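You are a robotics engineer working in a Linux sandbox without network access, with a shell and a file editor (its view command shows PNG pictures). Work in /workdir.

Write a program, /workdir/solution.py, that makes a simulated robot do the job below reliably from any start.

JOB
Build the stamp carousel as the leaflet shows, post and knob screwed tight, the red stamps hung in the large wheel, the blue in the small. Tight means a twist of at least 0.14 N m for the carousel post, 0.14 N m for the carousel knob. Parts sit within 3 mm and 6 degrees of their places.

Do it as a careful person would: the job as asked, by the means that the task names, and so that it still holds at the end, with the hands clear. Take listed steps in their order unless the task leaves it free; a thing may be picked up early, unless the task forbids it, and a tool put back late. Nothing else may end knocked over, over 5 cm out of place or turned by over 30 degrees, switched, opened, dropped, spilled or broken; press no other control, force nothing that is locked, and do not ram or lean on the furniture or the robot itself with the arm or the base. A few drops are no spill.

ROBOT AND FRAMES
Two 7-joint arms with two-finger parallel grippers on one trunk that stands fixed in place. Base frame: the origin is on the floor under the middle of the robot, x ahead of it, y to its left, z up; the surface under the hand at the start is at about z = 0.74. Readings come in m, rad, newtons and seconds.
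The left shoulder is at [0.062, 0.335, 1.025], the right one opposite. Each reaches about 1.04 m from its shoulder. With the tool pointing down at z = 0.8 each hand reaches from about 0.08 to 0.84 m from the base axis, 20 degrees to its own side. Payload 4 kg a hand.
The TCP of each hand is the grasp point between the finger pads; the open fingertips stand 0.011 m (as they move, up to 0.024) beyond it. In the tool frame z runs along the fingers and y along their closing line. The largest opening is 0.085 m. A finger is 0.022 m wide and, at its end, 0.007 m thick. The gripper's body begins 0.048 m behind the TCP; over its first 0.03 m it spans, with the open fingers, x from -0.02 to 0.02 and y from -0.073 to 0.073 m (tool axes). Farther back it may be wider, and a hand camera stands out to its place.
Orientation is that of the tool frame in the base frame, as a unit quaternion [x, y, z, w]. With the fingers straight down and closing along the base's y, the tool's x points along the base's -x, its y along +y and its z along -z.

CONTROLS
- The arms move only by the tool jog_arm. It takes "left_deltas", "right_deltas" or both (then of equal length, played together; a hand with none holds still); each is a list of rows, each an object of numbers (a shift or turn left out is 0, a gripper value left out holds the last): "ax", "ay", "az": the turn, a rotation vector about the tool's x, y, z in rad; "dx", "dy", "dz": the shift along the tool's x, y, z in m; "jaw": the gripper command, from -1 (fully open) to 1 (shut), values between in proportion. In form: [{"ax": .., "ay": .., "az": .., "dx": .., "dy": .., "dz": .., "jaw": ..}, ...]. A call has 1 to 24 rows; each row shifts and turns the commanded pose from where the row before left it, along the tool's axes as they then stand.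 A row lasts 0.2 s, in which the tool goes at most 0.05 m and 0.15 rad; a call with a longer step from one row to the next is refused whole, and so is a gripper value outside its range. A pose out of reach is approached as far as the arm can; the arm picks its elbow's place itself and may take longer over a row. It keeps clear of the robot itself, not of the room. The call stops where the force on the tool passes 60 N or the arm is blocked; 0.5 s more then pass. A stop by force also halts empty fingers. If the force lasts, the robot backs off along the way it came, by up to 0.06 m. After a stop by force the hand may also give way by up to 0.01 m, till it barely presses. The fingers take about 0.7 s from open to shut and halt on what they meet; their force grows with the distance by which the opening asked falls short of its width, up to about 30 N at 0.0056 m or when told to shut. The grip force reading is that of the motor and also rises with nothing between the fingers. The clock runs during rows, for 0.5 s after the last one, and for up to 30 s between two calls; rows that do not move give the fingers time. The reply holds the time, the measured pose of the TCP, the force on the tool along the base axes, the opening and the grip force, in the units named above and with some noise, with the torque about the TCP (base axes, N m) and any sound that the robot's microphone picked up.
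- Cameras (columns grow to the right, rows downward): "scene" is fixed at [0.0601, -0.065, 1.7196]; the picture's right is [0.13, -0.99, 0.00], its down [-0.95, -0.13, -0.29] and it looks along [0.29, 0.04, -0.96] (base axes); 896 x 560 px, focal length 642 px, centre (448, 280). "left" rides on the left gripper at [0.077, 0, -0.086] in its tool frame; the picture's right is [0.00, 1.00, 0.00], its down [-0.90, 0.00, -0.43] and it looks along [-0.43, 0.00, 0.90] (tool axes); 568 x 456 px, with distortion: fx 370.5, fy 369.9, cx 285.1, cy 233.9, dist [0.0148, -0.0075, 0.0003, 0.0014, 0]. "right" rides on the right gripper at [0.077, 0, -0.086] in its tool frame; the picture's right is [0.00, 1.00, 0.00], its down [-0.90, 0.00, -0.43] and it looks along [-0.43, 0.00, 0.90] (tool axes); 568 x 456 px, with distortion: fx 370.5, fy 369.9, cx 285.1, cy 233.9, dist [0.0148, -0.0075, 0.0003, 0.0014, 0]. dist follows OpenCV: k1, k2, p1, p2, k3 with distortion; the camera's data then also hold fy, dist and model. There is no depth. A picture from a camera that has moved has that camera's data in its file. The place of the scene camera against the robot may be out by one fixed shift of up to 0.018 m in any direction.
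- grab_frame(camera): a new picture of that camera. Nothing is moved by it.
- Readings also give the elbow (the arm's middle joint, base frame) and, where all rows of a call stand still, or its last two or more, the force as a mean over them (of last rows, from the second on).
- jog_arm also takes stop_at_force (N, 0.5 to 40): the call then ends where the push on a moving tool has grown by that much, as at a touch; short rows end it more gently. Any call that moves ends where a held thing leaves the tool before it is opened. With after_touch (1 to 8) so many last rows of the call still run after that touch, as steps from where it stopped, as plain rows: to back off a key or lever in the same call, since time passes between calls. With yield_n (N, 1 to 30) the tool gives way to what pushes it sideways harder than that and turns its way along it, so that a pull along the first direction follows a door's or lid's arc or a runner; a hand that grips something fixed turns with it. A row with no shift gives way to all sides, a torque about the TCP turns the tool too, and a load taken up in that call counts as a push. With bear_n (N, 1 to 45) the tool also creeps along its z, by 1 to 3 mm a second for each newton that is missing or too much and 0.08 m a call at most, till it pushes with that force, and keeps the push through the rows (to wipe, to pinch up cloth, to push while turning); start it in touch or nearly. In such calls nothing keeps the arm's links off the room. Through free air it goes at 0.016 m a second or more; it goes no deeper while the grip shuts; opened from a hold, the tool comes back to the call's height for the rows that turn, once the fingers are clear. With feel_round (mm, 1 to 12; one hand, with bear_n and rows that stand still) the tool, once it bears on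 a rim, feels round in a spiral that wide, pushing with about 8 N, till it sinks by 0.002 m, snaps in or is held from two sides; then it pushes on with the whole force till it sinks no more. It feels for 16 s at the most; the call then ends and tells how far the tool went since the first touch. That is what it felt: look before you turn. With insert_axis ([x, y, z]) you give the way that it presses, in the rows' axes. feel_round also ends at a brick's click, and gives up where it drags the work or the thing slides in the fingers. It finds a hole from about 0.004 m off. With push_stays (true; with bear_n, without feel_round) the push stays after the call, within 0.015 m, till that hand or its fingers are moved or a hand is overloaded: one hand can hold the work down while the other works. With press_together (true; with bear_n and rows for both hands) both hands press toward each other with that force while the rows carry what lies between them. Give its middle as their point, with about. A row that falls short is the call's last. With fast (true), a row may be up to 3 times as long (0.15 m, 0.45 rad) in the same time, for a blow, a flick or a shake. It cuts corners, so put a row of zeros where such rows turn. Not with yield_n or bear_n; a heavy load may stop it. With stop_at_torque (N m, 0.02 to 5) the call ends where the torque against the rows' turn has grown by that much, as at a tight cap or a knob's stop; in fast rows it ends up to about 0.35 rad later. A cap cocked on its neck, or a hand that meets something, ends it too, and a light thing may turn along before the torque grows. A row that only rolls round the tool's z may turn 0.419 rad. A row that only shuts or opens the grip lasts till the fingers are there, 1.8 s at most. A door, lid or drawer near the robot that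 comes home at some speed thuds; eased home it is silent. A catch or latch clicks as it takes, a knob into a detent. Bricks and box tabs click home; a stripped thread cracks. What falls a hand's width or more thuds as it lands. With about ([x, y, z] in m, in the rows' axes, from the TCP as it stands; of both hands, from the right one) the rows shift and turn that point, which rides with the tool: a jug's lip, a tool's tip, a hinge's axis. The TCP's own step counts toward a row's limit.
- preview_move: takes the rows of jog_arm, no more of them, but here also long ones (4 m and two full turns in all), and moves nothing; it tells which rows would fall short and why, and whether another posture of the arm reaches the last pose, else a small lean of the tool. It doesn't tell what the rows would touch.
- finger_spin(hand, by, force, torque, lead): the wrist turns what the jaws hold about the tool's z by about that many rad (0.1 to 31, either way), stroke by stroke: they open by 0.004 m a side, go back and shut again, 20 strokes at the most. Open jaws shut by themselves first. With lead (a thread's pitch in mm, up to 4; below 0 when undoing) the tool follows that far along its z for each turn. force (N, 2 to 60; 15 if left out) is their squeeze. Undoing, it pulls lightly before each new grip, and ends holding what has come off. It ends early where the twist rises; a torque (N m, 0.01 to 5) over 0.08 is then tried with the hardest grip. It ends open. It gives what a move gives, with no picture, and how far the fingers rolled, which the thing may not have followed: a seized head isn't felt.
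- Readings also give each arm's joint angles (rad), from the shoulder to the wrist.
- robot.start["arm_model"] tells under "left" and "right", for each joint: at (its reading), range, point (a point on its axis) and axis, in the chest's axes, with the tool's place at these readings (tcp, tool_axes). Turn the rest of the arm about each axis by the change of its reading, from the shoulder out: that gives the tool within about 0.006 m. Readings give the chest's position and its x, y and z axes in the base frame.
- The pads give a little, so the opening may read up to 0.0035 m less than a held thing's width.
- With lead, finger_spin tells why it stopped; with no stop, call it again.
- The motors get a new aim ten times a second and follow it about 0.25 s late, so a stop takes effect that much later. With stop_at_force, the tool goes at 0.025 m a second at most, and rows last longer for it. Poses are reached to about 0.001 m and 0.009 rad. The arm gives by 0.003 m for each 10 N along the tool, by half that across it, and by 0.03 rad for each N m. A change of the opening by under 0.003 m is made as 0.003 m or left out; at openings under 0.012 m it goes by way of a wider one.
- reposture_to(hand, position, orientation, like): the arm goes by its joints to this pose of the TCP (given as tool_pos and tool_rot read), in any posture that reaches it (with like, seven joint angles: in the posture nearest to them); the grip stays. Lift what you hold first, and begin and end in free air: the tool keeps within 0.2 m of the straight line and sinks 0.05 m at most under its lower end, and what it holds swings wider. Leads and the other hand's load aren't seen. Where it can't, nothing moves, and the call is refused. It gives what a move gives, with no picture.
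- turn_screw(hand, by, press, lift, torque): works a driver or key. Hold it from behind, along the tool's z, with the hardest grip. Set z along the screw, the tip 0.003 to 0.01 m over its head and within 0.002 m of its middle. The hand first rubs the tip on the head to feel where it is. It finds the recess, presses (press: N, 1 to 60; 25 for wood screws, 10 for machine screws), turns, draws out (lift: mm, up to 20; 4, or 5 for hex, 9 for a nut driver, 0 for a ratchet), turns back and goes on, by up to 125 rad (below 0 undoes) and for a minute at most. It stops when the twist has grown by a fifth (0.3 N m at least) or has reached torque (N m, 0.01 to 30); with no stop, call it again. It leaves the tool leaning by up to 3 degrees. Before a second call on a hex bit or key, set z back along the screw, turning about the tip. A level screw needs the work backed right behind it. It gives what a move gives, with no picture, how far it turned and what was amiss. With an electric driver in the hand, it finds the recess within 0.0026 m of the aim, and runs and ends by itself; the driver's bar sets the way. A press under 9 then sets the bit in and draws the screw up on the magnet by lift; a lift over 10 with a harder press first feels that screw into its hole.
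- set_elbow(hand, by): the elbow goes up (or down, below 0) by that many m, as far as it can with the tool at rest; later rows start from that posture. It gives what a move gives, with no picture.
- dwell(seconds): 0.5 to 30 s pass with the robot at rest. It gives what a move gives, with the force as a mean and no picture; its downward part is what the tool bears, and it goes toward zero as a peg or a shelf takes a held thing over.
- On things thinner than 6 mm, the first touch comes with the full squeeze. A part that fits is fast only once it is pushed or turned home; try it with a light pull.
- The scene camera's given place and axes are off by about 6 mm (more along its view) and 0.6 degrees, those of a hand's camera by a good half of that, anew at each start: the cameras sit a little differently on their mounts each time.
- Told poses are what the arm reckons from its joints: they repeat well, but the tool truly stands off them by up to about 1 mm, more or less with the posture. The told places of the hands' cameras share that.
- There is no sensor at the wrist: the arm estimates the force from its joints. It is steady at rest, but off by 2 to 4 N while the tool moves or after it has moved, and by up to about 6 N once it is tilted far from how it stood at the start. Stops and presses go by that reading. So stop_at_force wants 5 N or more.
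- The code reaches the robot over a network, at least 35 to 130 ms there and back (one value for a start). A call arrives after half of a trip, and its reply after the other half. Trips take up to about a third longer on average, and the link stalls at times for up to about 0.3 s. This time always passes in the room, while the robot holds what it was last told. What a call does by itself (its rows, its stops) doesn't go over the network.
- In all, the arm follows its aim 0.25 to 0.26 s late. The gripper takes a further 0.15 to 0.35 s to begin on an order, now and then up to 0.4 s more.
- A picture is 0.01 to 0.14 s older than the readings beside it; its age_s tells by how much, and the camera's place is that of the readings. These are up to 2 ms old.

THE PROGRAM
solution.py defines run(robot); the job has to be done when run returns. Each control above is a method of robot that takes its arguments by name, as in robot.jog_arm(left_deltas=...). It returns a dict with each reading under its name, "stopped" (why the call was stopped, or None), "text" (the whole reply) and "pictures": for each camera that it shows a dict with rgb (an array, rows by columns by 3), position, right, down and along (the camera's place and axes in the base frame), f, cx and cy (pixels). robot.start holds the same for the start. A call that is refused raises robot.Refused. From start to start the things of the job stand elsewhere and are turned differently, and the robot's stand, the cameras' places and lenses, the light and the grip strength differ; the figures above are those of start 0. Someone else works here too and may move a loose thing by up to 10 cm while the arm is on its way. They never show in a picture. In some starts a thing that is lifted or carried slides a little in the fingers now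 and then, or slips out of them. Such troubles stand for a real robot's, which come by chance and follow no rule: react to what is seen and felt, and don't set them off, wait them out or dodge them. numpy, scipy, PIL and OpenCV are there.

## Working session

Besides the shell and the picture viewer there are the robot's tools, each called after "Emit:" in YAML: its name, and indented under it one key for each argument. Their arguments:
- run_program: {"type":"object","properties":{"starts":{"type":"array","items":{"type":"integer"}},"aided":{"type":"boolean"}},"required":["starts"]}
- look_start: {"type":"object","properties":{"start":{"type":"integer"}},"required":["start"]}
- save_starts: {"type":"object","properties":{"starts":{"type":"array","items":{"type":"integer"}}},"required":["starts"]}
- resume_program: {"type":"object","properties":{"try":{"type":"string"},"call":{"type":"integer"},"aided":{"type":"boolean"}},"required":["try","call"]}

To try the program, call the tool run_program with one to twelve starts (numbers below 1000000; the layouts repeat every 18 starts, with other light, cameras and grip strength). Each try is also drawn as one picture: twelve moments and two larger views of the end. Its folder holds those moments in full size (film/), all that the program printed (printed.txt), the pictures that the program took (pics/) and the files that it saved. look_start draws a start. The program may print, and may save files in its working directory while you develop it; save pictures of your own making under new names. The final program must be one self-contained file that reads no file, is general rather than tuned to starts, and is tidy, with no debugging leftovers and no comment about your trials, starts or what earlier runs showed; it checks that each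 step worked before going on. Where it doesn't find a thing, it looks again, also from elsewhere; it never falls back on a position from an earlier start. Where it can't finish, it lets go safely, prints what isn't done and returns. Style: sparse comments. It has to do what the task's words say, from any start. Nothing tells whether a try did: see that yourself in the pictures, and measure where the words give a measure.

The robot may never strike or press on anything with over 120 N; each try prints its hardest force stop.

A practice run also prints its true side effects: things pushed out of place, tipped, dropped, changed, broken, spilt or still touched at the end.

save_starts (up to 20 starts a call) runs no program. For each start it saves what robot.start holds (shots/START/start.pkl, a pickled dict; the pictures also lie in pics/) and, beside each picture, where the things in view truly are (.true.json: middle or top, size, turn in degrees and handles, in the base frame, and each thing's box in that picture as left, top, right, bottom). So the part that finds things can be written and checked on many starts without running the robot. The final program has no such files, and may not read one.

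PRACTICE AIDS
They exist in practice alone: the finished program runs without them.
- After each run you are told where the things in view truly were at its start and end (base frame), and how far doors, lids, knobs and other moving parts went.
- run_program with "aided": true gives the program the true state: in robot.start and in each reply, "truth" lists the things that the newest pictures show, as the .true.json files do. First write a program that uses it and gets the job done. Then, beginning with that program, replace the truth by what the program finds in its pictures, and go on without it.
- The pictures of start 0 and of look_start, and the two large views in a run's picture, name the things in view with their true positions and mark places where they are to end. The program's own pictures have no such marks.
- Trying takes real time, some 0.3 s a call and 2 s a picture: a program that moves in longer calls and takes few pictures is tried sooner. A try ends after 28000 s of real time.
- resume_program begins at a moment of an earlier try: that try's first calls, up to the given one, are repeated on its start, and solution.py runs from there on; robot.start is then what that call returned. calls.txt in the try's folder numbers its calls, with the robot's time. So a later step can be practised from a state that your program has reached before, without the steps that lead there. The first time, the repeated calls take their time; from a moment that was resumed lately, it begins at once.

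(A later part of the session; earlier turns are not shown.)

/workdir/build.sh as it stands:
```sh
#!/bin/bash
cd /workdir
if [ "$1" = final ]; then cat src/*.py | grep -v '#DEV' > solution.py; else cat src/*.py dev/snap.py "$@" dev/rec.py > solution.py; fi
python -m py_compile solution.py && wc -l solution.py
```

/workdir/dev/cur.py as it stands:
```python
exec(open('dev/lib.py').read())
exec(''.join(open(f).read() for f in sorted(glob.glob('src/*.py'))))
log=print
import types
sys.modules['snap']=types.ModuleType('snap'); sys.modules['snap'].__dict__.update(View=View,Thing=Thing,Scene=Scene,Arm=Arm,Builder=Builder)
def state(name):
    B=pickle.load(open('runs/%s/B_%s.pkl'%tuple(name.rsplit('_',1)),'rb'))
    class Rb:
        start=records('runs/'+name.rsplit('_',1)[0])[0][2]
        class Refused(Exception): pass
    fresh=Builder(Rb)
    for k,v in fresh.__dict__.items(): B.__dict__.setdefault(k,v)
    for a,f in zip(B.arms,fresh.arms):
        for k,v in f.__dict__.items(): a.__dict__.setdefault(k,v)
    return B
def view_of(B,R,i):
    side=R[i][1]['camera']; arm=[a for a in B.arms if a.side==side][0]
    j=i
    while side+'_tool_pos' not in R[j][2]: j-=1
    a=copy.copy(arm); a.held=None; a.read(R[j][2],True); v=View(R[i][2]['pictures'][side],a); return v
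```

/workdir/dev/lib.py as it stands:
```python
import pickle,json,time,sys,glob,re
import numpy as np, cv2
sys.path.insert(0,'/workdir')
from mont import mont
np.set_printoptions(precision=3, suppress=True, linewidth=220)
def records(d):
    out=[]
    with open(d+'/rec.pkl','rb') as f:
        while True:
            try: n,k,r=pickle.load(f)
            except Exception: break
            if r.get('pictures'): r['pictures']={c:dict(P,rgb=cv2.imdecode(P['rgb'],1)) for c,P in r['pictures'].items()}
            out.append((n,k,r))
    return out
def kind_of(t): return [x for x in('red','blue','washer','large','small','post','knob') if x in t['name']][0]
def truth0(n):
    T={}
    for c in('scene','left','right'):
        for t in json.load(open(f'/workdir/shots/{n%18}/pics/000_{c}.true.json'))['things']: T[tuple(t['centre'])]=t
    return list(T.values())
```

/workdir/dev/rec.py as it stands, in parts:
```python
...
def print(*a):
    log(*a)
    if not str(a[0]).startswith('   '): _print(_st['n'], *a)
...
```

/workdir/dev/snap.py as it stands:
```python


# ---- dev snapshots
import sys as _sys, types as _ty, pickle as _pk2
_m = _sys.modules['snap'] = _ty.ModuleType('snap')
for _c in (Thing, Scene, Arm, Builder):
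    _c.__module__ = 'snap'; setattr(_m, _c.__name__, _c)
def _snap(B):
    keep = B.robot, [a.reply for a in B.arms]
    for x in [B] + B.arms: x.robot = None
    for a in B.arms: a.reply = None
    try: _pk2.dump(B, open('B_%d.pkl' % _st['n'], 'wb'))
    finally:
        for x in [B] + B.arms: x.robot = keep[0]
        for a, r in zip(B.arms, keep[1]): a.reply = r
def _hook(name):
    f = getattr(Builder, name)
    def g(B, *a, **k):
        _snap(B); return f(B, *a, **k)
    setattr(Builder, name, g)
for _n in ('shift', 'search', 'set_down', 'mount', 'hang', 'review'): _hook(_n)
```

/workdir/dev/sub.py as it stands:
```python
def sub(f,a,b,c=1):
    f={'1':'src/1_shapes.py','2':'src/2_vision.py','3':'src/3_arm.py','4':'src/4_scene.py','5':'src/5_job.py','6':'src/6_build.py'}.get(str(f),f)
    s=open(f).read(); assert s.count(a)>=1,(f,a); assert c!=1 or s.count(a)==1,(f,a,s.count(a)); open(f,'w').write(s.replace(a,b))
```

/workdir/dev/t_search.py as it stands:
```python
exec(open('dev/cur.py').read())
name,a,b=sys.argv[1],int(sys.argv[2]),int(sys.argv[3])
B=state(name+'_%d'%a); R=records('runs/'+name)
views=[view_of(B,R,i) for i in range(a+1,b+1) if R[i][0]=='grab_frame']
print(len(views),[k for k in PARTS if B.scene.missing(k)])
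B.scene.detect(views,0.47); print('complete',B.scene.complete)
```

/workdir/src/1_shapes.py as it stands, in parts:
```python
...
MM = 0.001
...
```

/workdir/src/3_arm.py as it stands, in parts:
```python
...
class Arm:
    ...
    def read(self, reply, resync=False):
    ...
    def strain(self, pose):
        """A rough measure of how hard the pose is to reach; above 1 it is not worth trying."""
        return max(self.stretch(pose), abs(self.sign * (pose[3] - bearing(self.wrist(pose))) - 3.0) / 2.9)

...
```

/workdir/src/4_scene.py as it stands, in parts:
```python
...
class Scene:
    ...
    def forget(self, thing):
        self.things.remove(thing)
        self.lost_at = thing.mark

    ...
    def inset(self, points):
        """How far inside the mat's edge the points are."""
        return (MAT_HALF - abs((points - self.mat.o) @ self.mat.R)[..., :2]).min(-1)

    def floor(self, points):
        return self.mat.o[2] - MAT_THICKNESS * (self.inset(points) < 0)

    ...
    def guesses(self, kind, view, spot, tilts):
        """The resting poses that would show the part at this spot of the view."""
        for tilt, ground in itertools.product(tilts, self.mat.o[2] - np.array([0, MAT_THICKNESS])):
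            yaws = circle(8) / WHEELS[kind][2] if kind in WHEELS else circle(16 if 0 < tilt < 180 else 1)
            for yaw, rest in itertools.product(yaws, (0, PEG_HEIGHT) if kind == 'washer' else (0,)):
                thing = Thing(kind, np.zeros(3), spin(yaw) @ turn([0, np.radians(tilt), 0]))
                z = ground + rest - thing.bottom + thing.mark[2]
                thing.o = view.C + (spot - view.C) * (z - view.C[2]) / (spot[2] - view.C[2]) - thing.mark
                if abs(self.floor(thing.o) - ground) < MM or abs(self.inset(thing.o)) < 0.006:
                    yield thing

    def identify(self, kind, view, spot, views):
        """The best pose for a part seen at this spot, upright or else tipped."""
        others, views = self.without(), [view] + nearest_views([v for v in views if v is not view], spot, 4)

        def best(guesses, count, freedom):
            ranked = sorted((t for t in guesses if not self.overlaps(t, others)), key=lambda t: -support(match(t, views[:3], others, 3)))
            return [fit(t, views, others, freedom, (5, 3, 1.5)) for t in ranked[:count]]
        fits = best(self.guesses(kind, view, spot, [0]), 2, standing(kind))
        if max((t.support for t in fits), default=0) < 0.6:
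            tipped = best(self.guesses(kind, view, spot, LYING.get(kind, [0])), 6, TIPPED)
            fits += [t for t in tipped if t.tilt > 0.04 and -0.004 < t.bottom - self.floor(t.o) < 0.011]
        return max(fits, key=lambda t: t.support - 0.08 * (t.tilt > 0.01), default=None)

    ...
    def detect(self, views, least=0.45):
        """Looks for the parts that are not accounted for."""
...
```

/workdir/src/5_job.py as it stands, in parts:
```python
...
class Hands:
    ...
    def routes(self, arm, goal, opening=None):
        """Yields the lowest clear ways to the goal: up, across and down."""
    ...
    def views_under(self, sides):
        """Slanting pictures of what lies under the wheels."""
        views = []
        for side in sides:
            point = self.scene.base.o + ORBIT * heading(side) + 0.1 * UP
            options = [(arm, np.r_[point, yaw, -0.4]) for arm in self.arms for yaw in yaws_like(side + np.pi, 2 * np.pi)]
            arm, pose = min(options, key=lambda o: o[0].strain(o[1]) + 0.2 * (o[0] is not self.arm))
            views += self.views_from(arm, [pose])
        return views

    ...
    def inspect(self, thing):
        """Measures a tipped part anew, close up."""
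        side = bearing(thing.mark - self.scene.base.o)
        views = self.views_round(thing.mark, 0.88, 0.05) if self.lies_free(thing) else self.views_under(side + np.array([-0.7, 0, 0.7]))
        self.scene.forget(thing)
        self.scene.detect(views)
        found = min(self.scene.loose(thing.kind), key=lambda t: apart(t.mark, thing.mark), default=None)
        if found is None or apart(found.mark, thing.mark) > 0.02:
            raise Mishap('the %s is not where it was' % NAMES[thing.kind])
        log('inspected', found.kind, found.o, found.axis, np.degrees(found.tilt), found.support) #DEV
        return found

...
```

```bash
cd /workdir && python - <<'E'
exec(open('dev/sub.py').read())
sub(4,"if abs(self.floor(thing.o) - ground) < MM or abs(self.inset(thing.o)) < 0.006:","if abs(self.floor(np.array([thing.o, thing.mark])) - ground).min() < MM or abs(self.inset(thing.o)) < 0.006:")
sub(4,"fits += [t for t in tipped if t.tilt > 0.04 and -0.004 < t.bottom - self.floor(t.o) < 0.011]","fits += [t for t in tipped if t.tilt > 0.04 and self.floor(t.points).min() - 0.004 < t.bottom < self.floor(t.points).max() + 0.011]")
E
python dev/t_search.py 018_start14 648 729 | cut -c1-150; python dev/t_search.py 018_start14 869 949 | cut -c1-150;python dev/t_search.py 018_start14 347 433 | cut -c1-150; python dev/t_search.py 018_start11 247 330 | cut -c1-150
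```

```text
24 ['red', 'blue']
   try red 0.84 [0.533 0.327 0.799] (array([0.541, 0.402, 0.767]), 101, 0.4, 4.9)
   try red 0.83 [0.539 0.391 0.799] (array([0.539, 0.344, 0.767]), 106, 0.84, 4.3)
   try blue 0.88 [0.468 0.022 0.799] (array([ 0.44 , -0.005,  0.76 ]), 75, 0.81, 1.1)
complete True
24 ['blue']
   try blue 0.88 [0.468 0.021 0.799] (array([0.471, 0.022, 0.749]), 0, 0.33, 1.2)
   try blue 0.86 [0.483 0.008 0.799] (array([0.483, 0.01 , 0.749]), 0, 0.17, 1.2)
   try blue 0.59 [0.467 0.028 0.799] (array([ 0.452, -0.008,  0.755]), 57, 0.3, 0.8)
   try blue 0.56 [0.462 0.036 0.799] (array([0.475, 0.074, 0.757]), 57, 0.5, 0.5)
   try blue 0.3 [ 0.796 -0.364  0.799] (array([ 0.809, -0.344,  0.752]), 75, 0.35, 1.4)
complete True
27 ['blue']
   try blue 0.88 [0.469 0.023 0.799] (array([ 0.442, -0.005,  0.756]), 69, 0.67, 1.3)
complete True
26 ['blue']
   try blue 0.89 [0.419 0.049 0.799] (array([0.388, 0.074, 0.76 ]), 78, 0.76, 1.0)
complete True
```

```bash
cd /workdir && python - <<'E'
exec(open('dev/sub.py').read())
sub(5,'''        self.scene.forget(thing)
        self.scene.detect(views)
''','''        self.scene.forget(thing)
        self.scene.detect(views, 0.56)
''')
E
cat > /tmp/a.py <<'E'
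exec(open('dev/cur.py').read())
for n in ('018_start3_232','016_start15_426','016_start3_951'):
    B=state(n); print(n,B.scene.base.o)
    def travel(arm,goal,then=(),opening=None):
        a=copy.copy(arm); a.pose=a.home
        print('  ',arm.side,goal,round(arm.strain(goal),2),next(B.routes(a,goal,opening),None) is not None); B.arm=arm; return False
    B.travel=travel
    B.views_under(np.arange(1, 8) * np.pi / 4)
E
python /tmp/a.py; for d in 015_start17 015_start1 014_start12; do python dev/fake.py runs/$d 2>&1 | tail -3 | cut -c1-200; done; ./build.sh
```

```text
018_start3_232 [0.523 0.061 0.749]
   left [ 0.615  0.153  0.849  3.927 -0.4  ] 0.76 True
   left [ 0.523  0.191  0.849  4.712 -0.4  ] 0.61 True
   right [ 0.431  0.153  0.869 -0.785 -0.4  ] 0.74 True
   right [ 0.393  0.061  0.869  0.    -0.4  ] 0.66 True
   left [ 0.431 -0.031  0.849  0.785 -0.4  ] 0.42 True
   right [ 0.523 -0.069  0.869 -4.712 -0.4  ] 0.69 True
   right [ 0.615 -0.031  0.889 -3.927 -0.4  ] 0.91 True
016_start15_426 [ 0.423 -0.04   0.749]
   left [ 0.515  0.052  0.849  3.927 -0.4  ] 0.44 True
   left [ 0.423  0.09   0.849  4.712 -0.4  ] 0.7 True
   right [ 0.331  0.052  0.869 -0.785 -0.4  ] 0.35 True
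   right [ 0.293 -0.04   0.849  0.    -0.4  ] 0.66 True
   left [ 0.331 -0.132  0.849  0.785 -0.4  ] 0.47 True
   right [ 0.423 -0.17   0.869 -4.712 -0.4  ] 0.63 True
   right [ 0.515 -0.132  0.889 -3.927 -0.4  ] 0.39 True
016_start3_951 [0.523 0.061 0.749]
   left [ 0.615  0.153  0.849  3.927 -0.4  ] 0.76 True
   left [ 0.523  0.191  0.849  4.712 -0.4  ] 0.61 True
   right [ 0.431  0.153  0.849 -0.785 -0.4  ] 0.72 True
   right [ 0.393  0.061  0.849  0.    -0.4  ] 0.66 True
   left [ 0.431 -0.031  0.849  0.785 -0.4  ] 0.42 True
   right [ 0.523 -0.069  0.849 -4.712 -0.4  ] 0.69 True
   right [ 0.615 -0.031  0.849 -3.927 -0.4  ] 0.88 True
   knob [0.389 0.084 0.74 ] 0 0.78
5.119124412536621
ERR 16 [-0.292 -1.14   0.094] [0.467 0.737 0.195] [1.077 2.076 0.5  ] support 0.7877911112411575
   knob [ 0.459 -0.273  0.749] 0 0.84
5.3559558391571045
ERR 16 [1.068 0.959 0.072] [0.703 0.745 0.221] [2.283 2.523 0.5  ] support 0.7996057701544125
   knob [ 0.31  -0.13   0.749] 0 0.8
5.3196494579315186
ERR 16 [-0.462 -0.226  0.139] [0.611 0.734 0.245] [1.391 1.224 0.723] support 0.8145215770794476
1673 solution.py
```

```bash
cd /workdir && python - <<'E'
exec(open('dev/sub.py').read())
sub(5,"o[0].strain(o[1]) + 0.2 * (o[0] is not self.arm))","o[0].strain(o[1]) ** 4 + 0.4 * (o[0] is not self.arm))")
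E
./build.sh
```

```text
1673 solution.py
```

Emit:
run_program:
  starts: [100,101,102,103,104,105,106,107,108,109,110,111]
  aided: true

```text
start 100: the program ran to its end; ended at 955 s after 424 calls; force stops 0; side effects: none; picture: runs/019_start100/film.png
truly, at the start (base frame, m): brass washer middle [0.488, -0.085, 0.759], turned -90.0 degrees; large wheel middle [0.521, 0.27, 0.76], turned -90.0 degrees; red knob stamp middle [0.438, 0.39, 0.771], turned 106.0 degrees; red knob stamp middle [0.395, 0.183, 0.78], turned 145.0 degrees; red knob stamp middle [0.432, -0.035, 0.78], turned -158.0 degrees; red knob stamp middle [0.297, 0.375, 0.771], turned 23.0 degrees; red knob stamp middle [0.319, 0.15, 0.78], turned -23.0 degrees; red knob stamp middle [0.321, 0.062, 0.78], turned 106.0 degrees; brass washer middle [0.428, -0.085, 0.759], turned -90.0 degrees; small wheel middle [0.503, -0.177, 0.76], turned -179.0 degrees; blue knob stamp middle [0.358, -0.215, 0.78], turned 167.0 degrees; blue knob stamp middle [0.384, -0.017, 0.78], turned -70.0 degrees; blue knob stamp middle [0.338, -0.004, 0.78], turned 158.0 degrees; blue knob stamp middle [0.34, -0.09, 0.78], turned -14.0 degrees; carousel post middle [0.563, -0.08, 0.806], turned 90.0 degrees; carousel knob middle [0.56, 0.09, 0.765], turned -102.0 degrees
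truly, at the end (base frame, m): large wheel middle [0.473, 0.06, 0.845], turned -89.0 degrees; red knob stamp middle [0.422, 0.089, 0.826], turned 136.0 degrees; red knob stamp middle [0.525, 0.09, 0.826], turned 102.0 degrees; red knob stamp middle [0.475, 0.0, 0.826], turned -143.0 degrees; red knob stamp middle [0.473, 0.119, 0.826], turned 38.0 degrees; red knob stamp middle [0.423, 0.029, 0.826], turned 67.0 degrees; red knob stamp middle [0.527, 0.031, 0.826], turned 165.0 degrees; small wheel middle [0.473, 0.06, 0.948], turned -180.0 degrees; blue knob stamp middle [0.473, 0.023, 0.929], turned 150.0 degrees; blue knob stamp middle [0.436, 0.06, 0.929], turned -83.0 degrees; blue knob stamp middle [0.472, 0.097, 0.929], turned 145.0 degrees; blue knob stamp middle [0.51, 0.059, 0.929], turned -76.0 degrees; carousel post middle [0.473, 0.06, 0.914], turned 85.0 degrees; carousel knob middle [0.473, 0.06, 0.977], turned -180.0 degrees; folded yellow t-shirt middle [0.463, -0.385, 0.771], turned -89.0 degrees; folded yellow t-shirt middle [0.473, -0.38, 0.75], turned -91.0 degrees
423 The carousel is built.
real 1780 cpu 53

start 101: the program ran to its end; ended at 1156 s after 545 calls; force stops 0; side effects: none; picture: runs/019_start101/film.png
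truly, at the start (base frame, m): brass washer middle [0.488, -0.135, 0.759], turned -90.0 degrees; large wheel middle [0.521, 0.22, 0.76], turned -90.0 degrees; red knob stamp middle [0.349, 0.307, 0.78], turned -61.0 degrees; red knob stamp middle [0.316, 0.202, 0.78], turned 138.0 degrees; red knob stamp middle [0.356, 0.043, 0.78], turned 99.0 degrees; red knob stamp middle [0.415, 0.274, 0.78], turned -90.0 degrees; red knob stamp middle [0.593, 0.088, 0.78], turned -113.0 degrees; red knob stamp middle [0.376, -0.1, 0.78], turned 0.0 degrees; brass washer middle [0.428, -0.135, 0.759], turned -90.0 degrees; small wheel middle [0.533, -0.225, 0.76], turned -90.0 degrees; blue knob stamp middle [0.381, -0.22, 0.78], turned -161.0 degrees; blue knob stamp middle [0.4, -0.274, 0.78], turned -52.0 degrees; blue knob stamp middle [0.37, -0.145, 0.78], turned -3.0 degrees; blue knob stamp middle [0.447, -0.179, 0.78], turned 47.0 degrees; carousel post middle [0.563, -0.13, 0.806], turned 90.0 degrees; carousel knob middle [0.305, -0.048, 0.765], turned 29.0 degrees
truly, at the end (base frame, m): large wheel middle [0.474, 0.01, 0.845], turned -89.0 degrees; red knob stamp middle [0.472, 0.07, 0.826], turned -31.0 degrees; red knob stamp middle [0.422, -0.022, 0.826], turned -161.0 degrees; red knob stamp middle [0.526, -0.019, 0.826], turned 118.0 degrees; red knob stamp middle [0.42, 0.039, 0.826], turned -89.0 degrees; red knob stamp middle [0.524, 0.041, 0.826], turned -156.0 degrees; red knob stamp middle [0.476, -0.05, 0.826], turned 15.0 degrees; small wheel middle [0.474, 0.01, 0.948], turned -92.0 degrees; blue knob stamp middle [0.437, 0.011, 0.929], turned -163.0 degrees; blue knob stamp middle [0.473, -0.027, 0.929], turned -69.0 degrees; blue knob stamp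 middle [0.476, 0.047, 0.929], turned -37.0 degrees; blue knob stamp middle [0.511, 0.009, 0.929], turned -150.0 degrees; carousel post middle [0.474, 0.01, 0.914], turned 131.0 degrees; carousel knob middle [0.474, 0.01, 0.977], turned 28.0 degrees; folded yellow t-shirt middle [0.463, -0.435, 0.771], turned -89.0 degrees; folded yellow t-shirt middle [0.473, -0.43, 0.75], turned -91.0 degrees
206 Trouble: the post slid in the fingers.
238 Trouble: things have moved.
285 Trouble: the post does not go down the spindle.
473 Trouble: the knob slipped out of the fingers.
544 The carousel is built.
real 2231 cpu 68

start 102: the program ran to its end; ended at 3158 s after 781 calls; force stops 0; side effects: none; picture: runs/019_start102/film.png
truly, at the start (base frame, m): brass washer middle [0.488, -0.185, 0.759], turned -90.0 degrees; large wheel middle [0.494, 0.154, 0.76], turned 170.0 degrees; red knob stamp middle [0.331, 0.307, 0.752], turned 176.0 degrees; red knob stamp middle [0.328, 0.179, 0.78], turned -6.0 degrees; red knob stamp middle [0.308, -0.034, 0.78], turned 106.0 degrees; red knob stamp middle [0.421, 0.295, 0.771], turned -30.0 degrees; red knob stamp middle [0.311, 0.085, 0.78], turned 63.0 degrees; red knob stamp middle [0.572, -0.024, 0.78], turned -127.0 degrees; brass washer middle [0.428, -0.185, 0.759], turned -90.0 degrees; small wheel middle [0.533, -0.275, 0.76], turned -90.0 degrees; blue knob stamp middle [0.58, -0.088, 0.78], turned 171.0 degrees; blue knob stamp middle [0.29, -0.253, 0.771], turned -129.0 degrees; blue knob stamp middle [0.317, 0.019, 0.78], turned 165.0 degrees; blue knob stamp middle [0.363, -0.204, 0.78], turned -54.0 degrees; carousel post middle [0.563, -0.18, 0.806], turned 90.0 degrees; carousel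 knob middle [0.311, -0.129, 0.765], turned 123.0 degrees
truly, at the end (base frame, m): large wheel middle [0.475, -0.038, 0.845], turned 150.0 degrees; red knob stamp middle [0.529, -0.008, 0.826], turned -172.0 degrees; red knob stamp middle [0.425, -0.008, 0.826], turned -6.0 degrees; red knob stamp middle [0.475, -0.098, 0.826], turned 121.0 degrees; red knob stamp middle [0.476, 0.022, 0.826], turned -62.0 degrees; red knob stamp middle [0.424, -0.068, 0.826], turned -133.0 degrees; red knob stamp middle [0.526, -0.068, 0.826], turned 22.0 degrees; small wheel middle [0.475, -0.038, 0.948], turned -86.0 degrees; blue knob stamp middle [0.438, -0.04, 0.929], turned 172.0 degrees; blue knob stamp middle [0.478, -0.075, 0.929], turned -122.0 degrees; blue knob stamp middle [0.471, -0.002, 0.929], turned 151.0 degrees; blue knob stamp middle [0.511, -0.036, 0.929], turned 103.0 degrees; carousel post middle [0.475, -0.039, 0.914], turned 84.0 degrees; carousel knob middle [0.475, -0.039, 0.98], turned -42.0 degrees; folded yellow t-shirt middle [0.463, -0.485, 0.771], turned -89.0 degrees; folded yellow t-shirt middle [0.473, -0.48, 0.75], turned -91.0 degrees
141 Trouble: the red stamp slipped out of the fingers.
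159 Trouble: the red stamp sits askew in the fingers.
169 Trouble: the red stamp is not where it was.
191 Trouble: the red stamp slipped out of the fingers.
246 Trouble: the red stamp slipped out of the fingers.
506 Trouble: the knob slipped out of the fingers.
527 Trouble: the thread of the knob did not take.
550 Trouble: the thread of the knob did not take.
573 Trouble: the thread of the knob did not take.
596 Trouble: the thread of the knob did not take.
619 Trouble: the thread of the knob did not take.
642 Trouble: the thread of the knob did not take.
665 Trouble: the thread of the knob did not take.
688 Trouble: the thread of the knob did not take.
710 Trouble: the thread of the knob did not take.
733 Trouble: the thread of the knob did not take.
756 Trouble: the thread of the knob did not take.
779 Trouble: the thread of the knob did not take.
779 Stopped: the knob could not be put in place. Not done: knob, the last check.
real 5904 cpu 155

start 103: the program ran to its end; ended at 935 s after 424 calls; force stops 0; side effects: none; picture: runs/019_start103/film.png
truly, at the start (base frame, m): brass washer middle [0.538, -0.085, 0.759], turned -90.0 degrees; large wheel middle [0.571, 0.27, 0.76], turned -90.0 degrees; red knob stamp middle [0.463, 0.475, 0.771], turned 74.0 degrees; red knob stamp middle [0.375, 0.142, 0.78], turned -20.0 degrees; red knob stamp middle [0.404, 0.264, 0.78], turned -49.0 degrees; red knob stamp middle [0.415, 0.375, 0.771], turned -26.0 degrees; red knob stamp middle [0.41, -0.061, 0.78], turned 69.0 degrees; red knob stamp middle [0.423, -0.108, 0.78], turned 166.0 degrees; brass washer middle [0.478, -0.085, 0.759], turned -90.0 degrees; small wheel middle [0.583, -0.175, 0.76], turned -90.0 degrees; blue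 knob stamp middle [0.371, -0.224, 0.78], turned -27.0 degrees; blue knob stamp middle [0.362, -0.069, 0.78], turned 67.0 degrees; blue knob stamp middle [0.629, -0.024, 0.78], turned 99.0 degrees; blue knob stamp middle [0.501, -0.232, 0.78], turned -99.0 degrees; carousel post middle [0.613, -0.08, 0.806], turned 90.0 degrees; carousel knob middle [0.723, 0.021, 0.758], turned 84.0 degrees
truly, at the end (base frame, m): large wheel middle [0.523, 0.06, 0.845], turned -90.0 degrees; red knob stamp middle [0.522, 0.119, 0.826], turned 75.0 degrees; red knob stamp middle [0.574, 0.089, 0.826], turned -139.0 degrees; red knob stamp middle [0.472, 0.03, 0.826], turned -3.0 degrees; red knob stamp middle [0.47, 0.09, 0.826], turned -26.0 degrees; red knob stamp middle [0.574, 0.03, 0.826], turned 85.0 degrees; red knob stamp middle [0.523, 0.001, 0.826], turned -179.0 degrees; small wheel middle [0.523, 0.06, 0.948], turned -90.0 degrees; blue knob stamp middle [0.523, 0.023, 0.929], turned -40.0 degrees; blue knob stamp middle [0.56, 0.06, 0.929], turned -24.0 degrees; blue knob stamp middle [0.524, 0.098, 0.929], turned 83.0 degrees; blue knob stamp middle [0.486, 0.061, 0.929], turned -114.0 degrees; carousel post middle [0.523, 0.06, 0.914], turned 87.0 degrees; carousel knob middle [0.523, 0.06, 0.977], turned -154.0 degrees; folded yellow t-shirt middle [0.513, -0.385, 0.771], turned -89.0 degrees; folded yellow t-shirt middle [0.523, -0.381, 0.75], turned -91.0 degrees
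423 The carousel is built.
real 1739 cpu 52

start 104: the program ran to its end; ended at 935 s after 412 calls; force stops 0; side effects: none; picture: runs/019_start104/film.png
truly, at the start (base frame, m): brass washer middle [0.538, -0.085, 0.759], turned -90.0 degrees; large wheel middle [0.571, 0.27, 0.76], turned -90.0 degrees; red knob stamp middle [0.367, 0.324, 0.78], turned 147.0 degrees; red knob stamp middle [0.45, 0.264, 0.78], turned 78.0 degrees; red knob stamp middle [0.356, 0.034, 0.78], turned 35.0 degrees; red knob stamp middle [0.454, 0.359, 0.78], turned -62.0 degrees; red knob stamp middle [0.386, 0.15, 0.78], turned -162.0 degrees; red knob stamp middle [0.623, 0.114, 0.78], turned -71.0 degrees; brass washer middle [0.478, -0.085, 0.759], turned -90.0 degrees; small wheel middle [0.583, -0.175, 0.76], turned -90.0 degrees; blue knob stamp middle [0.368, -0.121, 0.78], turned -104.0 degrees; blue knob stamp middle [0.41, 0.056, 0.78], turned -174.0 degrees; blue knob stamp middle [0.438, -0.057, 0.78], turned 86.0 degrees; blue knob stamp middle [0.392, -0.015, 0.78], turned -104.0 degrees; carousel post middle [0.613, -0.08, 0.806], turned 90.0 degrees; carousel knob middle [0.461, -0.221, 0.765], turned -89.0 degrees
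truly, at the end (base frame, m): large wheel middle [0.523, 0.06, 0.845], turned -92.0 degrees; red knob stamp middle [0.471, 0.033, 0.826], turned 132.0 degrees; red knob stamp middle [0.573, 0.029, 0.826], turned 108.0 degrees; red knob stamp middle [0.474, 0.092, 0.826], turned -48.0 degrees; red knob stamp middle [0.577, 0.088, 0.826], turned -148.0 degrees; small wheel middle [0.523, 0.06, 0.948], turned -90.0 degrees; blue knob stamp middle [0.524, 0.022, 0.929], turned -89.0 degrees; blue knob stamp middle [0.523, 0.098, 0.929], turned 169.0 degrees; blue knob stamp middle [0.561, 0.06, 0.929], turned -6.0 degrees; blue knob stamp middle [0.486, 0.059, 0.929], turned -44.0 degrees; carousel post middle [0.523, 0.06, 0.914], turned 85.0 degrees; folded yellow t-shirt middle [0.513, -0.385, 0.771], turned -89.0 degrees; folded yellow t-shirt middle [0.523, -0.381, 0.75], turned -91.0 degrees
411 The carousel is built.
real 1721 cpu 50

start 105: the program ran to its end; ended at 928 s after 406 calls; force stops 0; side effects: none; picture: runs/019_start105/film.png
truly, at the start (base frame, m): brass washer middle [0.438, -0.185, 0.759], turned -90.0 degrees; large wheel middle [0.471, 0.17, 0.76], turned -90.0 degrees; red knob stamp middle [0.324, 0.208, 0.78], turned 141.0 degrees; red knob stamp middle [0.297, -0.077, 0.78], turned 140.0 degrees; red knob stamp middle [0.351, 0.153, 0.78], turned 157.0 degrees; red knob stamp middle [0.547, 0.285, 0.771], turned 132.0 degrees; red knob stamp middle [0.294, 0.15, 0.78], turned -13.0 degrees; red knob stamp middle [0.295, -0.005, 0.78], turned 42.0 degrees; brass washer middle [0.378, -0.185, 0.759], turned -90.0 degrees; small wheel middle [0.524, -0.289, 0.76], turned 89.0 degrees; blue knob stamp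 middle [0.453, -0.143, 0.78], turned 162.0 degrees; blue knob stamp middle [0.404, -0.234, 0.78], turned -116.0 degrees; blue knob stamp middle [0.311, -0.155, 0.78], turned -105.0 degrees; blue knob stamp middle [0.35, -0.33, 0.78], turned -134.0 degrees; carousel post middle [0.513, -0.18, 0.806], turned 90.0 degrees; carousel knob middle [0.426, -0.325, 0.765], turned 78.0 degrees
truly, at the end (base frame, m): large wheel middle [0.423, -0.039, 0.845], turned -92.0 degrees; red knob stamp middle [0.372, -0.008, 0.826], turned -176.0 degrees; red knob stamp middle [0.42, -0.099, 0.826], turned 167.0 degrees; red knob stamp middle [0.369, -0.067, 0.826], turned -145.0 degrees; red knob stamp middle [0.424, 0.021, 0.826], turned 129.0 degrees; red knob stamp middle [0.475, -0.011, 0.826], turned -29.0 degrees; small wheel middle [0.422, -0.039, 0.948], turned 89.0 degrees; blue knob stamp middle [0.424, -0.002, 0.929], turned -169.0 degrees; blue knob stamp middle [0.384, -0.039, 0.929], turned -118.0 degrees; blue knob stamp middle [0.459, -0.04, 0.929], turned -26.0 degrees; blue knob stamp middle [0.422, -0.076, 0.929], turned -134.0 degrees; carousel post middle [0.423, -0.039, 0.914], turned 85.0 degrees; carousel knob middle [0.423, -0.039, 0.977], turned 59.0 degrees; folded yellow t-shirt middle [0.413, -0.485, 0.771], turned -89.0 degrees; folded yellow t-shirt middle [0.423, -0.48, 0.75], turned -91.0 degrees
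360 Trouble: the knob slipped out of the fingers.
405 The carousel is built.
real 1723 cpu 57

start 106: the program ran to its end; ended at 959 s after 432 calls; force stops 0; side effects: none; picture: runs/019_start106/film.png
truly, at the start (base frame, m): brass washer middle [0.538, -0.085, 0.759], turned -90.0 degrees; large wheel middle [0.571, 0.27, 0.76], turned -90.0 degrees; red knob stamp middle [0.352, 0.398, 0.771], turned -109.0 degrees; red knob stamp middle [0.421, 0.0, 0.78], turned -63.0 degrees; red knob stamp middle [0.371, -0.006, 0.78], turned -162.0 degrees; red knob stamp middle [0.449, 0.395, 0.771], turned -164.0 degrees; red knob stamp middle [0.397, 0.198, 0.78], turned -91.0 degrees; red knob stamp middle [0.637, 0.067, 0.78], turned 104.0 degrees; brass washer middle [0.478, -0.085, 0.759], turned -90.0 degrees; small wheel middle [0.583, -0.175, 0.76], turned -90.0 degrees; blue knob stamp middle [0.34, -0.151, 0.771], turned -66.0 degrees; blue knob stamp middle [0.387, -0.074, 0.78], turned 66.0 degrees; blue knob stamp middle [0.36, -0.216, 0.78], turned 150.0 degrees; blue knob stamp middle [0.468, -0.197, 0.78], turned 64.0 degrees; carousel post middle [0.613, -0.08, 0.806], turned 90.0 degrees; carousel knob middle [0.355, 0.06, 0.765], turned 87.0 degrees
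truly, at the end (base frame, m): large wheel middle [0.523, 0.06, 0.845], turned -90.0 degrees; red knob stamp middle [0.523, 0.12, 0.826], turned -94.0 degrees; red knob stamp middle [0.471, 0.091, 0.826], turned -154.0 degrees; red knob stamp middle [0.575, 0.091, 0.826], turned 154.0 degrees; small wheel middle [0.523, 0.06, 0.948], turned -90.0 degrees; blue knob stamp middle [0.561, 0.061, 0.929], turned -125.0 degrees; blue knob stamp middle [0.523, 0.097, 0.929], turned 53.0 degrees; blue knob stamp middle [0.524, 0.023, 0.929], turned 135.0 degrees; blue knob stamp middle [0.486, 0.06, 0.929], turned 64.0 degrees; carousel knob middle [0.523, 0.06, 0.977], turned 101.0 degrees; folded yellow t-shirt middle [0.513, -0.385, 0.771], turned -89.0 degrees; folded yellow t-shirt middle [0.523, -0.381, 0.75], turned -91.0 degrees
135 Trouble: the red stamp slipped out of the fingers.
390 Trouble: the knob slipped out of the fingers.
431 The carousel is built.
real 1784 cpu 55

start 107: the program ran to its end; ended at 961 s after 429 calls; force stops 0; side effects: none; picture: runs/019_start107/film.png
truly, at the start (base frame, m): brass washer middle [0.588, -0.135, 0.759], turned -90.0 degrees; large wheel middle [0.621, 0.22, 0.76], turned -90.0 degrees; red knob stamp middle [0.582, 0.351, 0.771], turned 72.0 degrees; red knob stamp middle [0.667, 0.1, 0.78], turned -72.0 degrees; red knob stamp middle [0.426, 0.177, 0.78], turned 139.0 degrees; red knob stamp middle [0.469, 0.345, 0.771], turned -112.0 degrees; red knob stamp middle [0.676, 0.027, 0.78], turned 52.0 degrees; red knob stamp middle [0.427, -0.034, 0.78], turned 36.0 degrees; brass washer middle [0.528, -0.135, 0.759], turned -90.0 degrees; small wheel middle [0.633, -0.225, 0.76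], turned -90.0 degrees; blue knob stamp middle [0.524, -0.267, 0.78], turned -33.0 degrees; blue knob stamp middle [0.451, -0.141, 0.78], turned -28.0 degrees; blue knob stamp middle [0.428, -0.094, 0.78], turned 126.0 degrees; blue knob stamp middle [0.482, -0.046, 0.78], turned 176.0 degrees; carousel post middle [0.663, -0.13, 0.806], turned 90.0 degrees; carousel knob middle [0.389, 0.085, 0.756], turned -160.0 degrees
truly, at the end (base frame, m): large wheel middle [0.573, 0.01, 0.845], turned -89.0 degrees; red knob stamp middle [0.572, 0.07, 0.826], turned 13.0 degrees; red knob stamp middle [0.521, -0.02, 0.826], turned -116.0 degrees; red knob stamp middle [0.521, 0.04, 0.826], turned -112.0 degrees; red knob stamp middle [0.625, 0.041, 0.826], turned -7.0 degrees; red knob stamp middle [0.574, -0.049, 0.826], turned 50.0 degrees; small wheel middle [0.573, 0.01, 0.948], turned -89.0 degrees; blue knob stamp middle [0.536, 0.01, 0.929], turned -67.0 degrees; blue knob stamp middle [0.573, -0.027, 0.929], turned 48.0 degrees; blue knob stamp middle [0.61, 0.012, 0.929], turned 81.0 degrees; blue knob stamp middle [0.572, 0.048, 0.929], turned 163.0 degrees; carousel post middle [0.573, 0.01, 0.914], turned 80.0 degrees; carousel knob middle [0.573, 0.01, 0.977], turned -131.0 degrees; folded yellow t-shirt middle [0.563, -0.434, 0.771], turned -89.0 degrees; folded yellow t-shirt middle [0.573, -0.43, 0.75], turned -91.0 degrees
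312 Trouble: the blue stamp slipped out of the fingers.
428 The carousel is built.
real 1723 cpu 54

start 108: the program ran to its end; ended at 1042 s after 498 calls; force stops 0; side effects: none; picture: runs/019_start108/film.png
truly, at the start (base frame, m): brass washer middle [0.438, -0.185, 0.759], turned -90.0 degrees; large wheel middle [0.471, 0.17, 0.76], turned -90.0 degrees; red knob stamp middle [0.322, 0.313, 0.752], turned 22.0 degrees; red knob stamp middle [0.314, 0.008, 0.78], turned -167.0 degrees; red knob stamp middle [0.261, 0.113, 0.78], turned 114.0 degrees; red knob stamp middle [0.394, 0.294, 0.771], turned -115.0 degrees; red knob stamp middle [0.264, 0.197, 0.78], turned -103.0 degrees; red knob stamp middle [0.276, -0.061, 0.78], turned -23.0 degrees; brass washer middle [0.378, -0.185, 0.759], turned -90.0 degrees; small wheel middle [0.453, -0.285, 0.76], turned 1.0 degrees; blue knob stamp middle [0.602, -0.143, 0.751], turned 88.0 degrees; blue knob stamp middle [0.309, -0.218, 0.78], turned 13.0 degrees; blue knob stamp middle [0.287, -0.15, 0.78], turned -147.0 degrees; blue knob stamp middle [0.535, -0.056, 0.78], turned -12.0 degrees; carousel post middle [0.513, -0.18, 0.806], turned 90.0 degrees; carousel knob middle [0.521, 0.06, 0.765], turned 170.0 degrees
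truly, at the end (base frame, m): large wheel middle [0.423, -0.039, 0.845], turned -90.0 degrees; red knob stamp middle [0.371, -0.07, 0.826], turned 88.0 degrees; red knob stamp middle [0.371, -0.01, 0.826], turned -167.0 degrees; red knob stamp middle [0.423, 0.02, 0.826], turned -100.0 degrees; red knob stamp middle [0.474, -0.01, 0.826], turned -102.0 degrees; red knob stamp middle [0.423, -0.099, 0.826], turned -9.0 degrees; small wheel middle [0.422, -0.039, 0.948], turned 3.0 degrees; blue knob stamp middle [0.42, -0.002, 0.929], turned -47.0 degrees; blue knob stamp middle [0.424, -0.077, 0.929], turned 16.0 degrees; blue knob stamp middle [0.459, -0.038, 0.929], turned -65.0 degrees; blue knob stamp middle [0.385, -0.041, 0.929], turned -39.0 degrees; carousel post middle [0.423, -0.039, 0.914], turned 85.0 degrees; carousel knob middle [0.423, -0.039, 0.977], turned 166.0 degrees; folded yellow t-shirt middle [0.413, -0.485, 0.771], turned -89.0 degrees; folded yellow t-shirt middle [0.423, -0.48, 0.75], turned -91.0 degrees
293 Trouble: the red stamp slipped out of the fingers.
497 The carousel is built.
real 1925 cpu 70

start 109: the program ran to its end; ended at 1049 s after 484 calls; force stops 0; side effects: none; picture: runs/019_start109/film.png
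truly, at the start (base frame, m): brass washer middle [0.538, -0.185, 0.759], turned -90.0 degrees; large wheel middle [0.563, 0.197, 0.76], turned -2.0 degrees; red knob stamp middle [0.384, 0.289, 0.771], turned -95.0 degrees; red knob stamp middle [0.357, 0.024, 0.78], turned -161.0 degrees; red knob stamp middle [0.65, 0.04, 0.78], turned -165.0 degrees; red knob stamp middle [0.383, 0.213, 0.78], turned 80.0 degrees; red knob stamp middle [0.448, 0.165, 0.78], turned -90.0 degrees; red knob stamp middle [0.432, 0.082, 0.78], turned 120.0 degrees; brass washer middle [0.478, -0.185, 0.759], turned -90.0 degrees; small wheel middle [0.583, -0.275, 0.76], turned -90.0 degrees; blue knob stamp middle [0.62, -0.112, 0.78], turned -125.0 degrees; blue knob stamp middle [0.39, -0.104, 0.78], turned 63.0 degrees; blue knob stamp middle [0.503, -0.253, 0.78], turned -3.0 degrees; blue knob stamp middle [0.318, -0.175, 0.751], turned 91.0 degrees; carousel post middle [0.613, -0.18, 0.806], turned 90.0 degrees; carousel knob middle [0.458, -0.274, 0.765], turned 20.0 degrees
truly, at the end (base frame, m): large wheel middle [0.523, -0.04, 0.845], turned -35.0 degrees; red knob stamp middle [0.528, 0.019, 0.826], turned -70.0 degrees; red knob stamp middle [0.572, -0.075, 0.826], turned -141.0 degrees; red knob stamp middle [0.474, -0.006, 0.826], turned 119.0 degrees; red knob stamp middle [0.578, -0.015, 0.826], turned 27.0 degrees; blue knob stamp middle [0.56, -0.046, 0.929], turned 48.0 degrees; carousel post middle [0.523, -0.04, 0.914], turned 72.0 degrees; folded yellow t-shirt middle [0.513, -0.484, 0.771], turned -89.0 degrees; folded yellow t-shirt middle [0.523, -0.48, 0.75], turned -91.0 degrees
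67 Trouble: the blue stamp is not where it was.
483 The carousel is built.
real 2016 cpu 74

start 110: the program ran to its end; ended at 936 s after 409 calls; force stops 0; side effects: none; picture: runs/019_start110/film.png
truly, at the start (base frame, m): brass washer middle [0.538, -0.235, 0.759], turned -90.0 degrees; large wheel middle [0.571, 0.12, 0.76], turned -90.0 degrees; red knob stamp middle [0.365, 0.195, 0.78], turned 85.0 degrees; red knob stamp middle [0.539, -0.19, 0.78], turned -158.0 degrees; red knob stamp middle [0.61, -0.045, 0.78], turned 104.0 degrees; red knob stamp middle [0.366, 0.246, 0.771], turned -30.0 degrees; red knob stamp middle [0.394, 0.098, 0.78], turned -22.0 degrees; red knob stamp middle [0.388, -0.015, 0.78], turned -167.0 degrees; brass washer middle [0.478, -0.235, 0.759], turned -90.0 degrees; small wheel middle [0.582, -0.341, 0.76], turned -177.0 degrees; blue knob stamp middle [0.394, -0.25, 0.78], turned -60.0 degrees; blue knob stamp middle [0.44, -0.367, 0.78], turned -145.0 degrees; blue knob stamp middle [0.666, -0.173, 0.771], turned 80.0 degrees; blue knob stamp middle [0.492, -0.338, 0.78], turned 74.0 degrees; carousel post middle [0.613, -0.23, 0.806], turned 90.0 degrees; carousel knob middle [0.456, 0.048, 0.765], turned -153.0 degrees
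truly, at the end (base frame, m): large wheel middle [0.525, -0.09, 0.845], turned -97.0 degrees; red knob stamp middle [0.532, -0.03, 0.826], turned 79.0 degrees; red knob stamp middle [0.517, -0.149, 0.826], turned -119.0 degrees; red knob stamp middle [0.469, -0.113, 0.826], turned 99.0 degrees; red knob stamp middle [0.477, -0.055, 0.826], turned 40.0 degrees; red knob stamp middle [0.58, -0.066, 0.826], turned -88.0 degrees; red knob stamp middle [0.572, -0.125, 0.826], turned -69.0 degrees; small wheel middle [0.524, -0.089, 0.948], turned 178.0 degrees; blue knob stamp middle [0.526, -0.052, 0.929], turned -124.0 degrees; blue knob stamp middle [0.523, -0.127, 0.929], turned -148.0 degrees; blue knob stamp middle [0.562, -0.09, 0.929], turned -54.0 degrees; blue knob stamp middle [0.487, -0.087, 0.929], turned 74.0 degrees; carousel post middle [0.524, -0.09, 0.914], turned 85.0 degrees; carousel knob middle [0.524, -0.09, 0.977], turned -156.0 degrees; folded yellow t-shirt middle [0.513, -0.535, 0.771], turned -89.0 degrees; folded yellow t-shirt middle [0.523, -0.531, 0.75], turned -91.0 degrees
408 The carousel is built.
real 1703 cpu 47

start 111: the program ran to its end; ended at 924 s after 409 calls; force stops 0; side effects: none; picture: runs/019_start111/film.png
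truly, at the start (base frame, m): brass washer middle [0.538, -0.085, 0.759], turned -90.0 degrees; large wheel middle [0.571, 0.27, 0.76], turned -90.0 degrees; red knob stamp middle [0.468, 0.299, 0.78], turned 97.0 degrees; red knob stamp middle [0.379, 0.229, 0.78], turned 145.0 degrees; red knob stamp middle [0.428, -0.013, 0.78], turned -155.0 degrees; red knob stamp middle [0.475, 0.393, 0.771], turned -170.0 degrees; red knob stamp middle [0.532, -0.031, 0.78], turned -127.0 degrees; red knob stamp middle [0.63, -0.013, 0.78], turned -158.0 degrees; brass washer middle [0.478, -0.085, 0.759], turned -90.0 degrees; small wheel middle [0.501, -0.195, 0.76], turned 4.0 degrees; blue knob stamp middle [0.395, 0.112, 0.78], turned -171.0 degrees; blue knob stamp middle [0.394, -0.077, 0.78], turned -46.0 degrees; blue knob stamp middle [0.358, -0.009, 0.78], turned 177.0 degrees; blue knob stamp middle [0.338, -0.23, 0.771], turned 39.0 degrees; carousel post middle [0.613, -0.08, 0.806], turned 90.0 degrees; carousel knob middle [0.636, 0.055, 0.765], turned -36.0 degrees
truly, at the end (base frame, m): large wheel middle [0.523, 0.06, 0.845], turned -90.0 degrees; red knob stamp middle [0.471, 0.09, 0.826], turned 96.0 degrees; red knob stamp middle [0.574, 0.09, 0.826], turned 116.0 degrees; red knob stamp middle [0.471, 0.03, 0.826], turned -142.0 degrees; red knob stamp middle [0.522, 0.12, 0.826], turned -170.0 degrees; red knob stamp middle [0.523, 0.0, 0.826], turned -68.0 degrees; red knob stamp middle [0.575, 0.03, 0.826], turned -112.0 degrees; small wheel middle [0.524, 0.06, 0.948], turned 0.0 degrees; blue knob stamp middle [0.524, 0.097, 0.929], turned 174.0 degrees; blue knob stamp middle [0.561, 0.059, 0.929], turned -136.0 degrees; blue knob stamp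 middle [0.487, 0.059, 0.929], turned -123.0 degrees; blue knob stamp middle [0.524, 0.022, 0.929], turned 25.0 degrees; carousel post middle [0.523, 0.06, 0.914], turned 86.0 degrees; carousel knob middle [0.523, 0.06, 0.977], turned 37.0 degrees; folded yellow t-shirt middle [0.513, -0.384, 0.771], turned -89.0 degrees; folded yellow t-shirt middle [0.523, -0.38, 0.75], turned -91.0 degrees
408 The carousel is built.
real 1762 cpu 52
```

```bash
cd /workdir && grep -v '   try' runs/019_start102/log.txt | cut -c1-250 | grep -v -e '   slot' -e 'no way' -e '   track' | awk '$1>=490 && $1<=552' | head -70
```

```text
 490  835 pick knob left [ 0.312 -0.129  0.79   1.833  0.   ] room 0.03 22
 491  835    sight [-0.945 -0.507  0.   ] 0.85 1.0
 493  838    sight [0.668 0.198 0.   ] 0.89 1.0
 495  840    grip 0.0292 [ 0.121  0.    42.502] [-0.118 -0.109 -0.   ] 0.83
 497  842    hold [0.029 0.022 0.   ] 0.0 [0.82 0.83 0.83 0.33 0.15 0.83 0.83 0.82] 0.56
 499  848       short left [ 0.471 -0.169  0.943  1.86   0.002] [-1.69   0.197  1.316] [-0.7, 0.3, -0.1] 
 501  851    hold [ 0.232 -0.01   3.37 ] 0.0 [0.62 0.82 0.82 0.81 0.24 0.82 0.82 0.82] 0.57
 502  853 mount knob left [ 0.472 -0.04   1.021  1.86   0.002] off [-0.029  0.1  ]
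 504  857    lowered 0.6311551846499563 [1.3, 0.2, 6.7]
 505  918       | fingers rolled: 12.566
 505  918       | strokes: 6
 505  918    spun 12.566 6 [ 0.472 -0.04   1.014] 0.0428 None
 506  984       | fingers rolled: 12.043
 506  984       | strokes: 5
 506  984    spun 12.043 5 [ 0.471 -0.041  1.02 ] 0.0 the grip shut on nothing
 506  984 Trouble: the knob slipped out of the fingers.
 506  984 search 0 ['knob'] [ 0.472 -0.041  0.998]
 515  992    on the spindle? knob [ 0.473 -0.04   0.963] 0.8477536311797417
 517  999 pick knob left [ 0.473 -0.04   1.004  0.524  0.   ] room 0.0189 22
 518  999    sight [-0.079  0.183  0.   ] 0.73 1.0
 520 1002    sight [0.092 0.063 0.   ] 0.7 1.0
 522 1003    grip 0.0295 [ 0.15   0.    41.598] [-0.114 -0.039  0.   ] 0.6
 522 1003    lowered -4.897996791157877 [-0.3, 4.9, 0.4]
 523 1063       | fingers rolled: 12.566
 523 1063       | strokes: 5
 523 1063    spun 12.566 5 [ 0.473 -0.039  1.005] 0.0436 None
 524 1075       | fingers rolled: 0.209
 524 1075       | strokes: 2
 524 1075    spun 0.209 2 [ 0.472 -0.039  1.005] 0.0425 the twist at the wrist rose to the torque asked for
 525 1140       | fingers rolled: -14.661
 525 1140       | strokes: 5
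 525 1140    spun -14.661 5 [ 0.473 -0.039  1.008] 0.0425 None
 527 1143 Trouble: the thread of the knob did not take.
 528 1146 search 0 ['knob'] [ 0.473 -0.04   0.99 ]
 538 1160    on the spindle? knob [ 0.473 -0.04   0.963] 0.8376539984429251
 540 1170 pick knob left [ 0.473 -0.04   1.004  0.785  0.   ] room 0.0192 22
 541 1170    sight [-0.094 -0.378  0.   ] 0.69 1.0
 543 1173    sight [0.194 0.168 0.   ] 0.72 1.0
 545 1175    grip 0.0295 [-0.204  0.    41.245] [-0.022 -0.016  0.   ] 0.71
 545 1175    lowered -4.245017640039039 [0.0, 0.0, -0.2]
 546 1235       | fingers rolled: 12.566
 546 1235       | strokes: 6
 546 1235    spun 12.566 6 [ 0.473 -0.039  1.004] 0.0436 None
 547 1260       | fingers rolled: 1.798
 547 1260       | strokes: 4
 547 1260    spun 1.798 4 [ 0.473 -0.04   1.004] 0.0436 the twist at the wrist rose to the torque asked for
 548 1322       | fingers rolled: -12.915
 548 1322       | strokes: 5
 548 1322    spun -12.915 5 [ 0.473 -0.039  1.008] 0.0432 None
 550 1324 Trouble: the thread of the knob did not take.
 551 1328 search 0 ['knob'] [ 0.473 -0.039  0.991]
```

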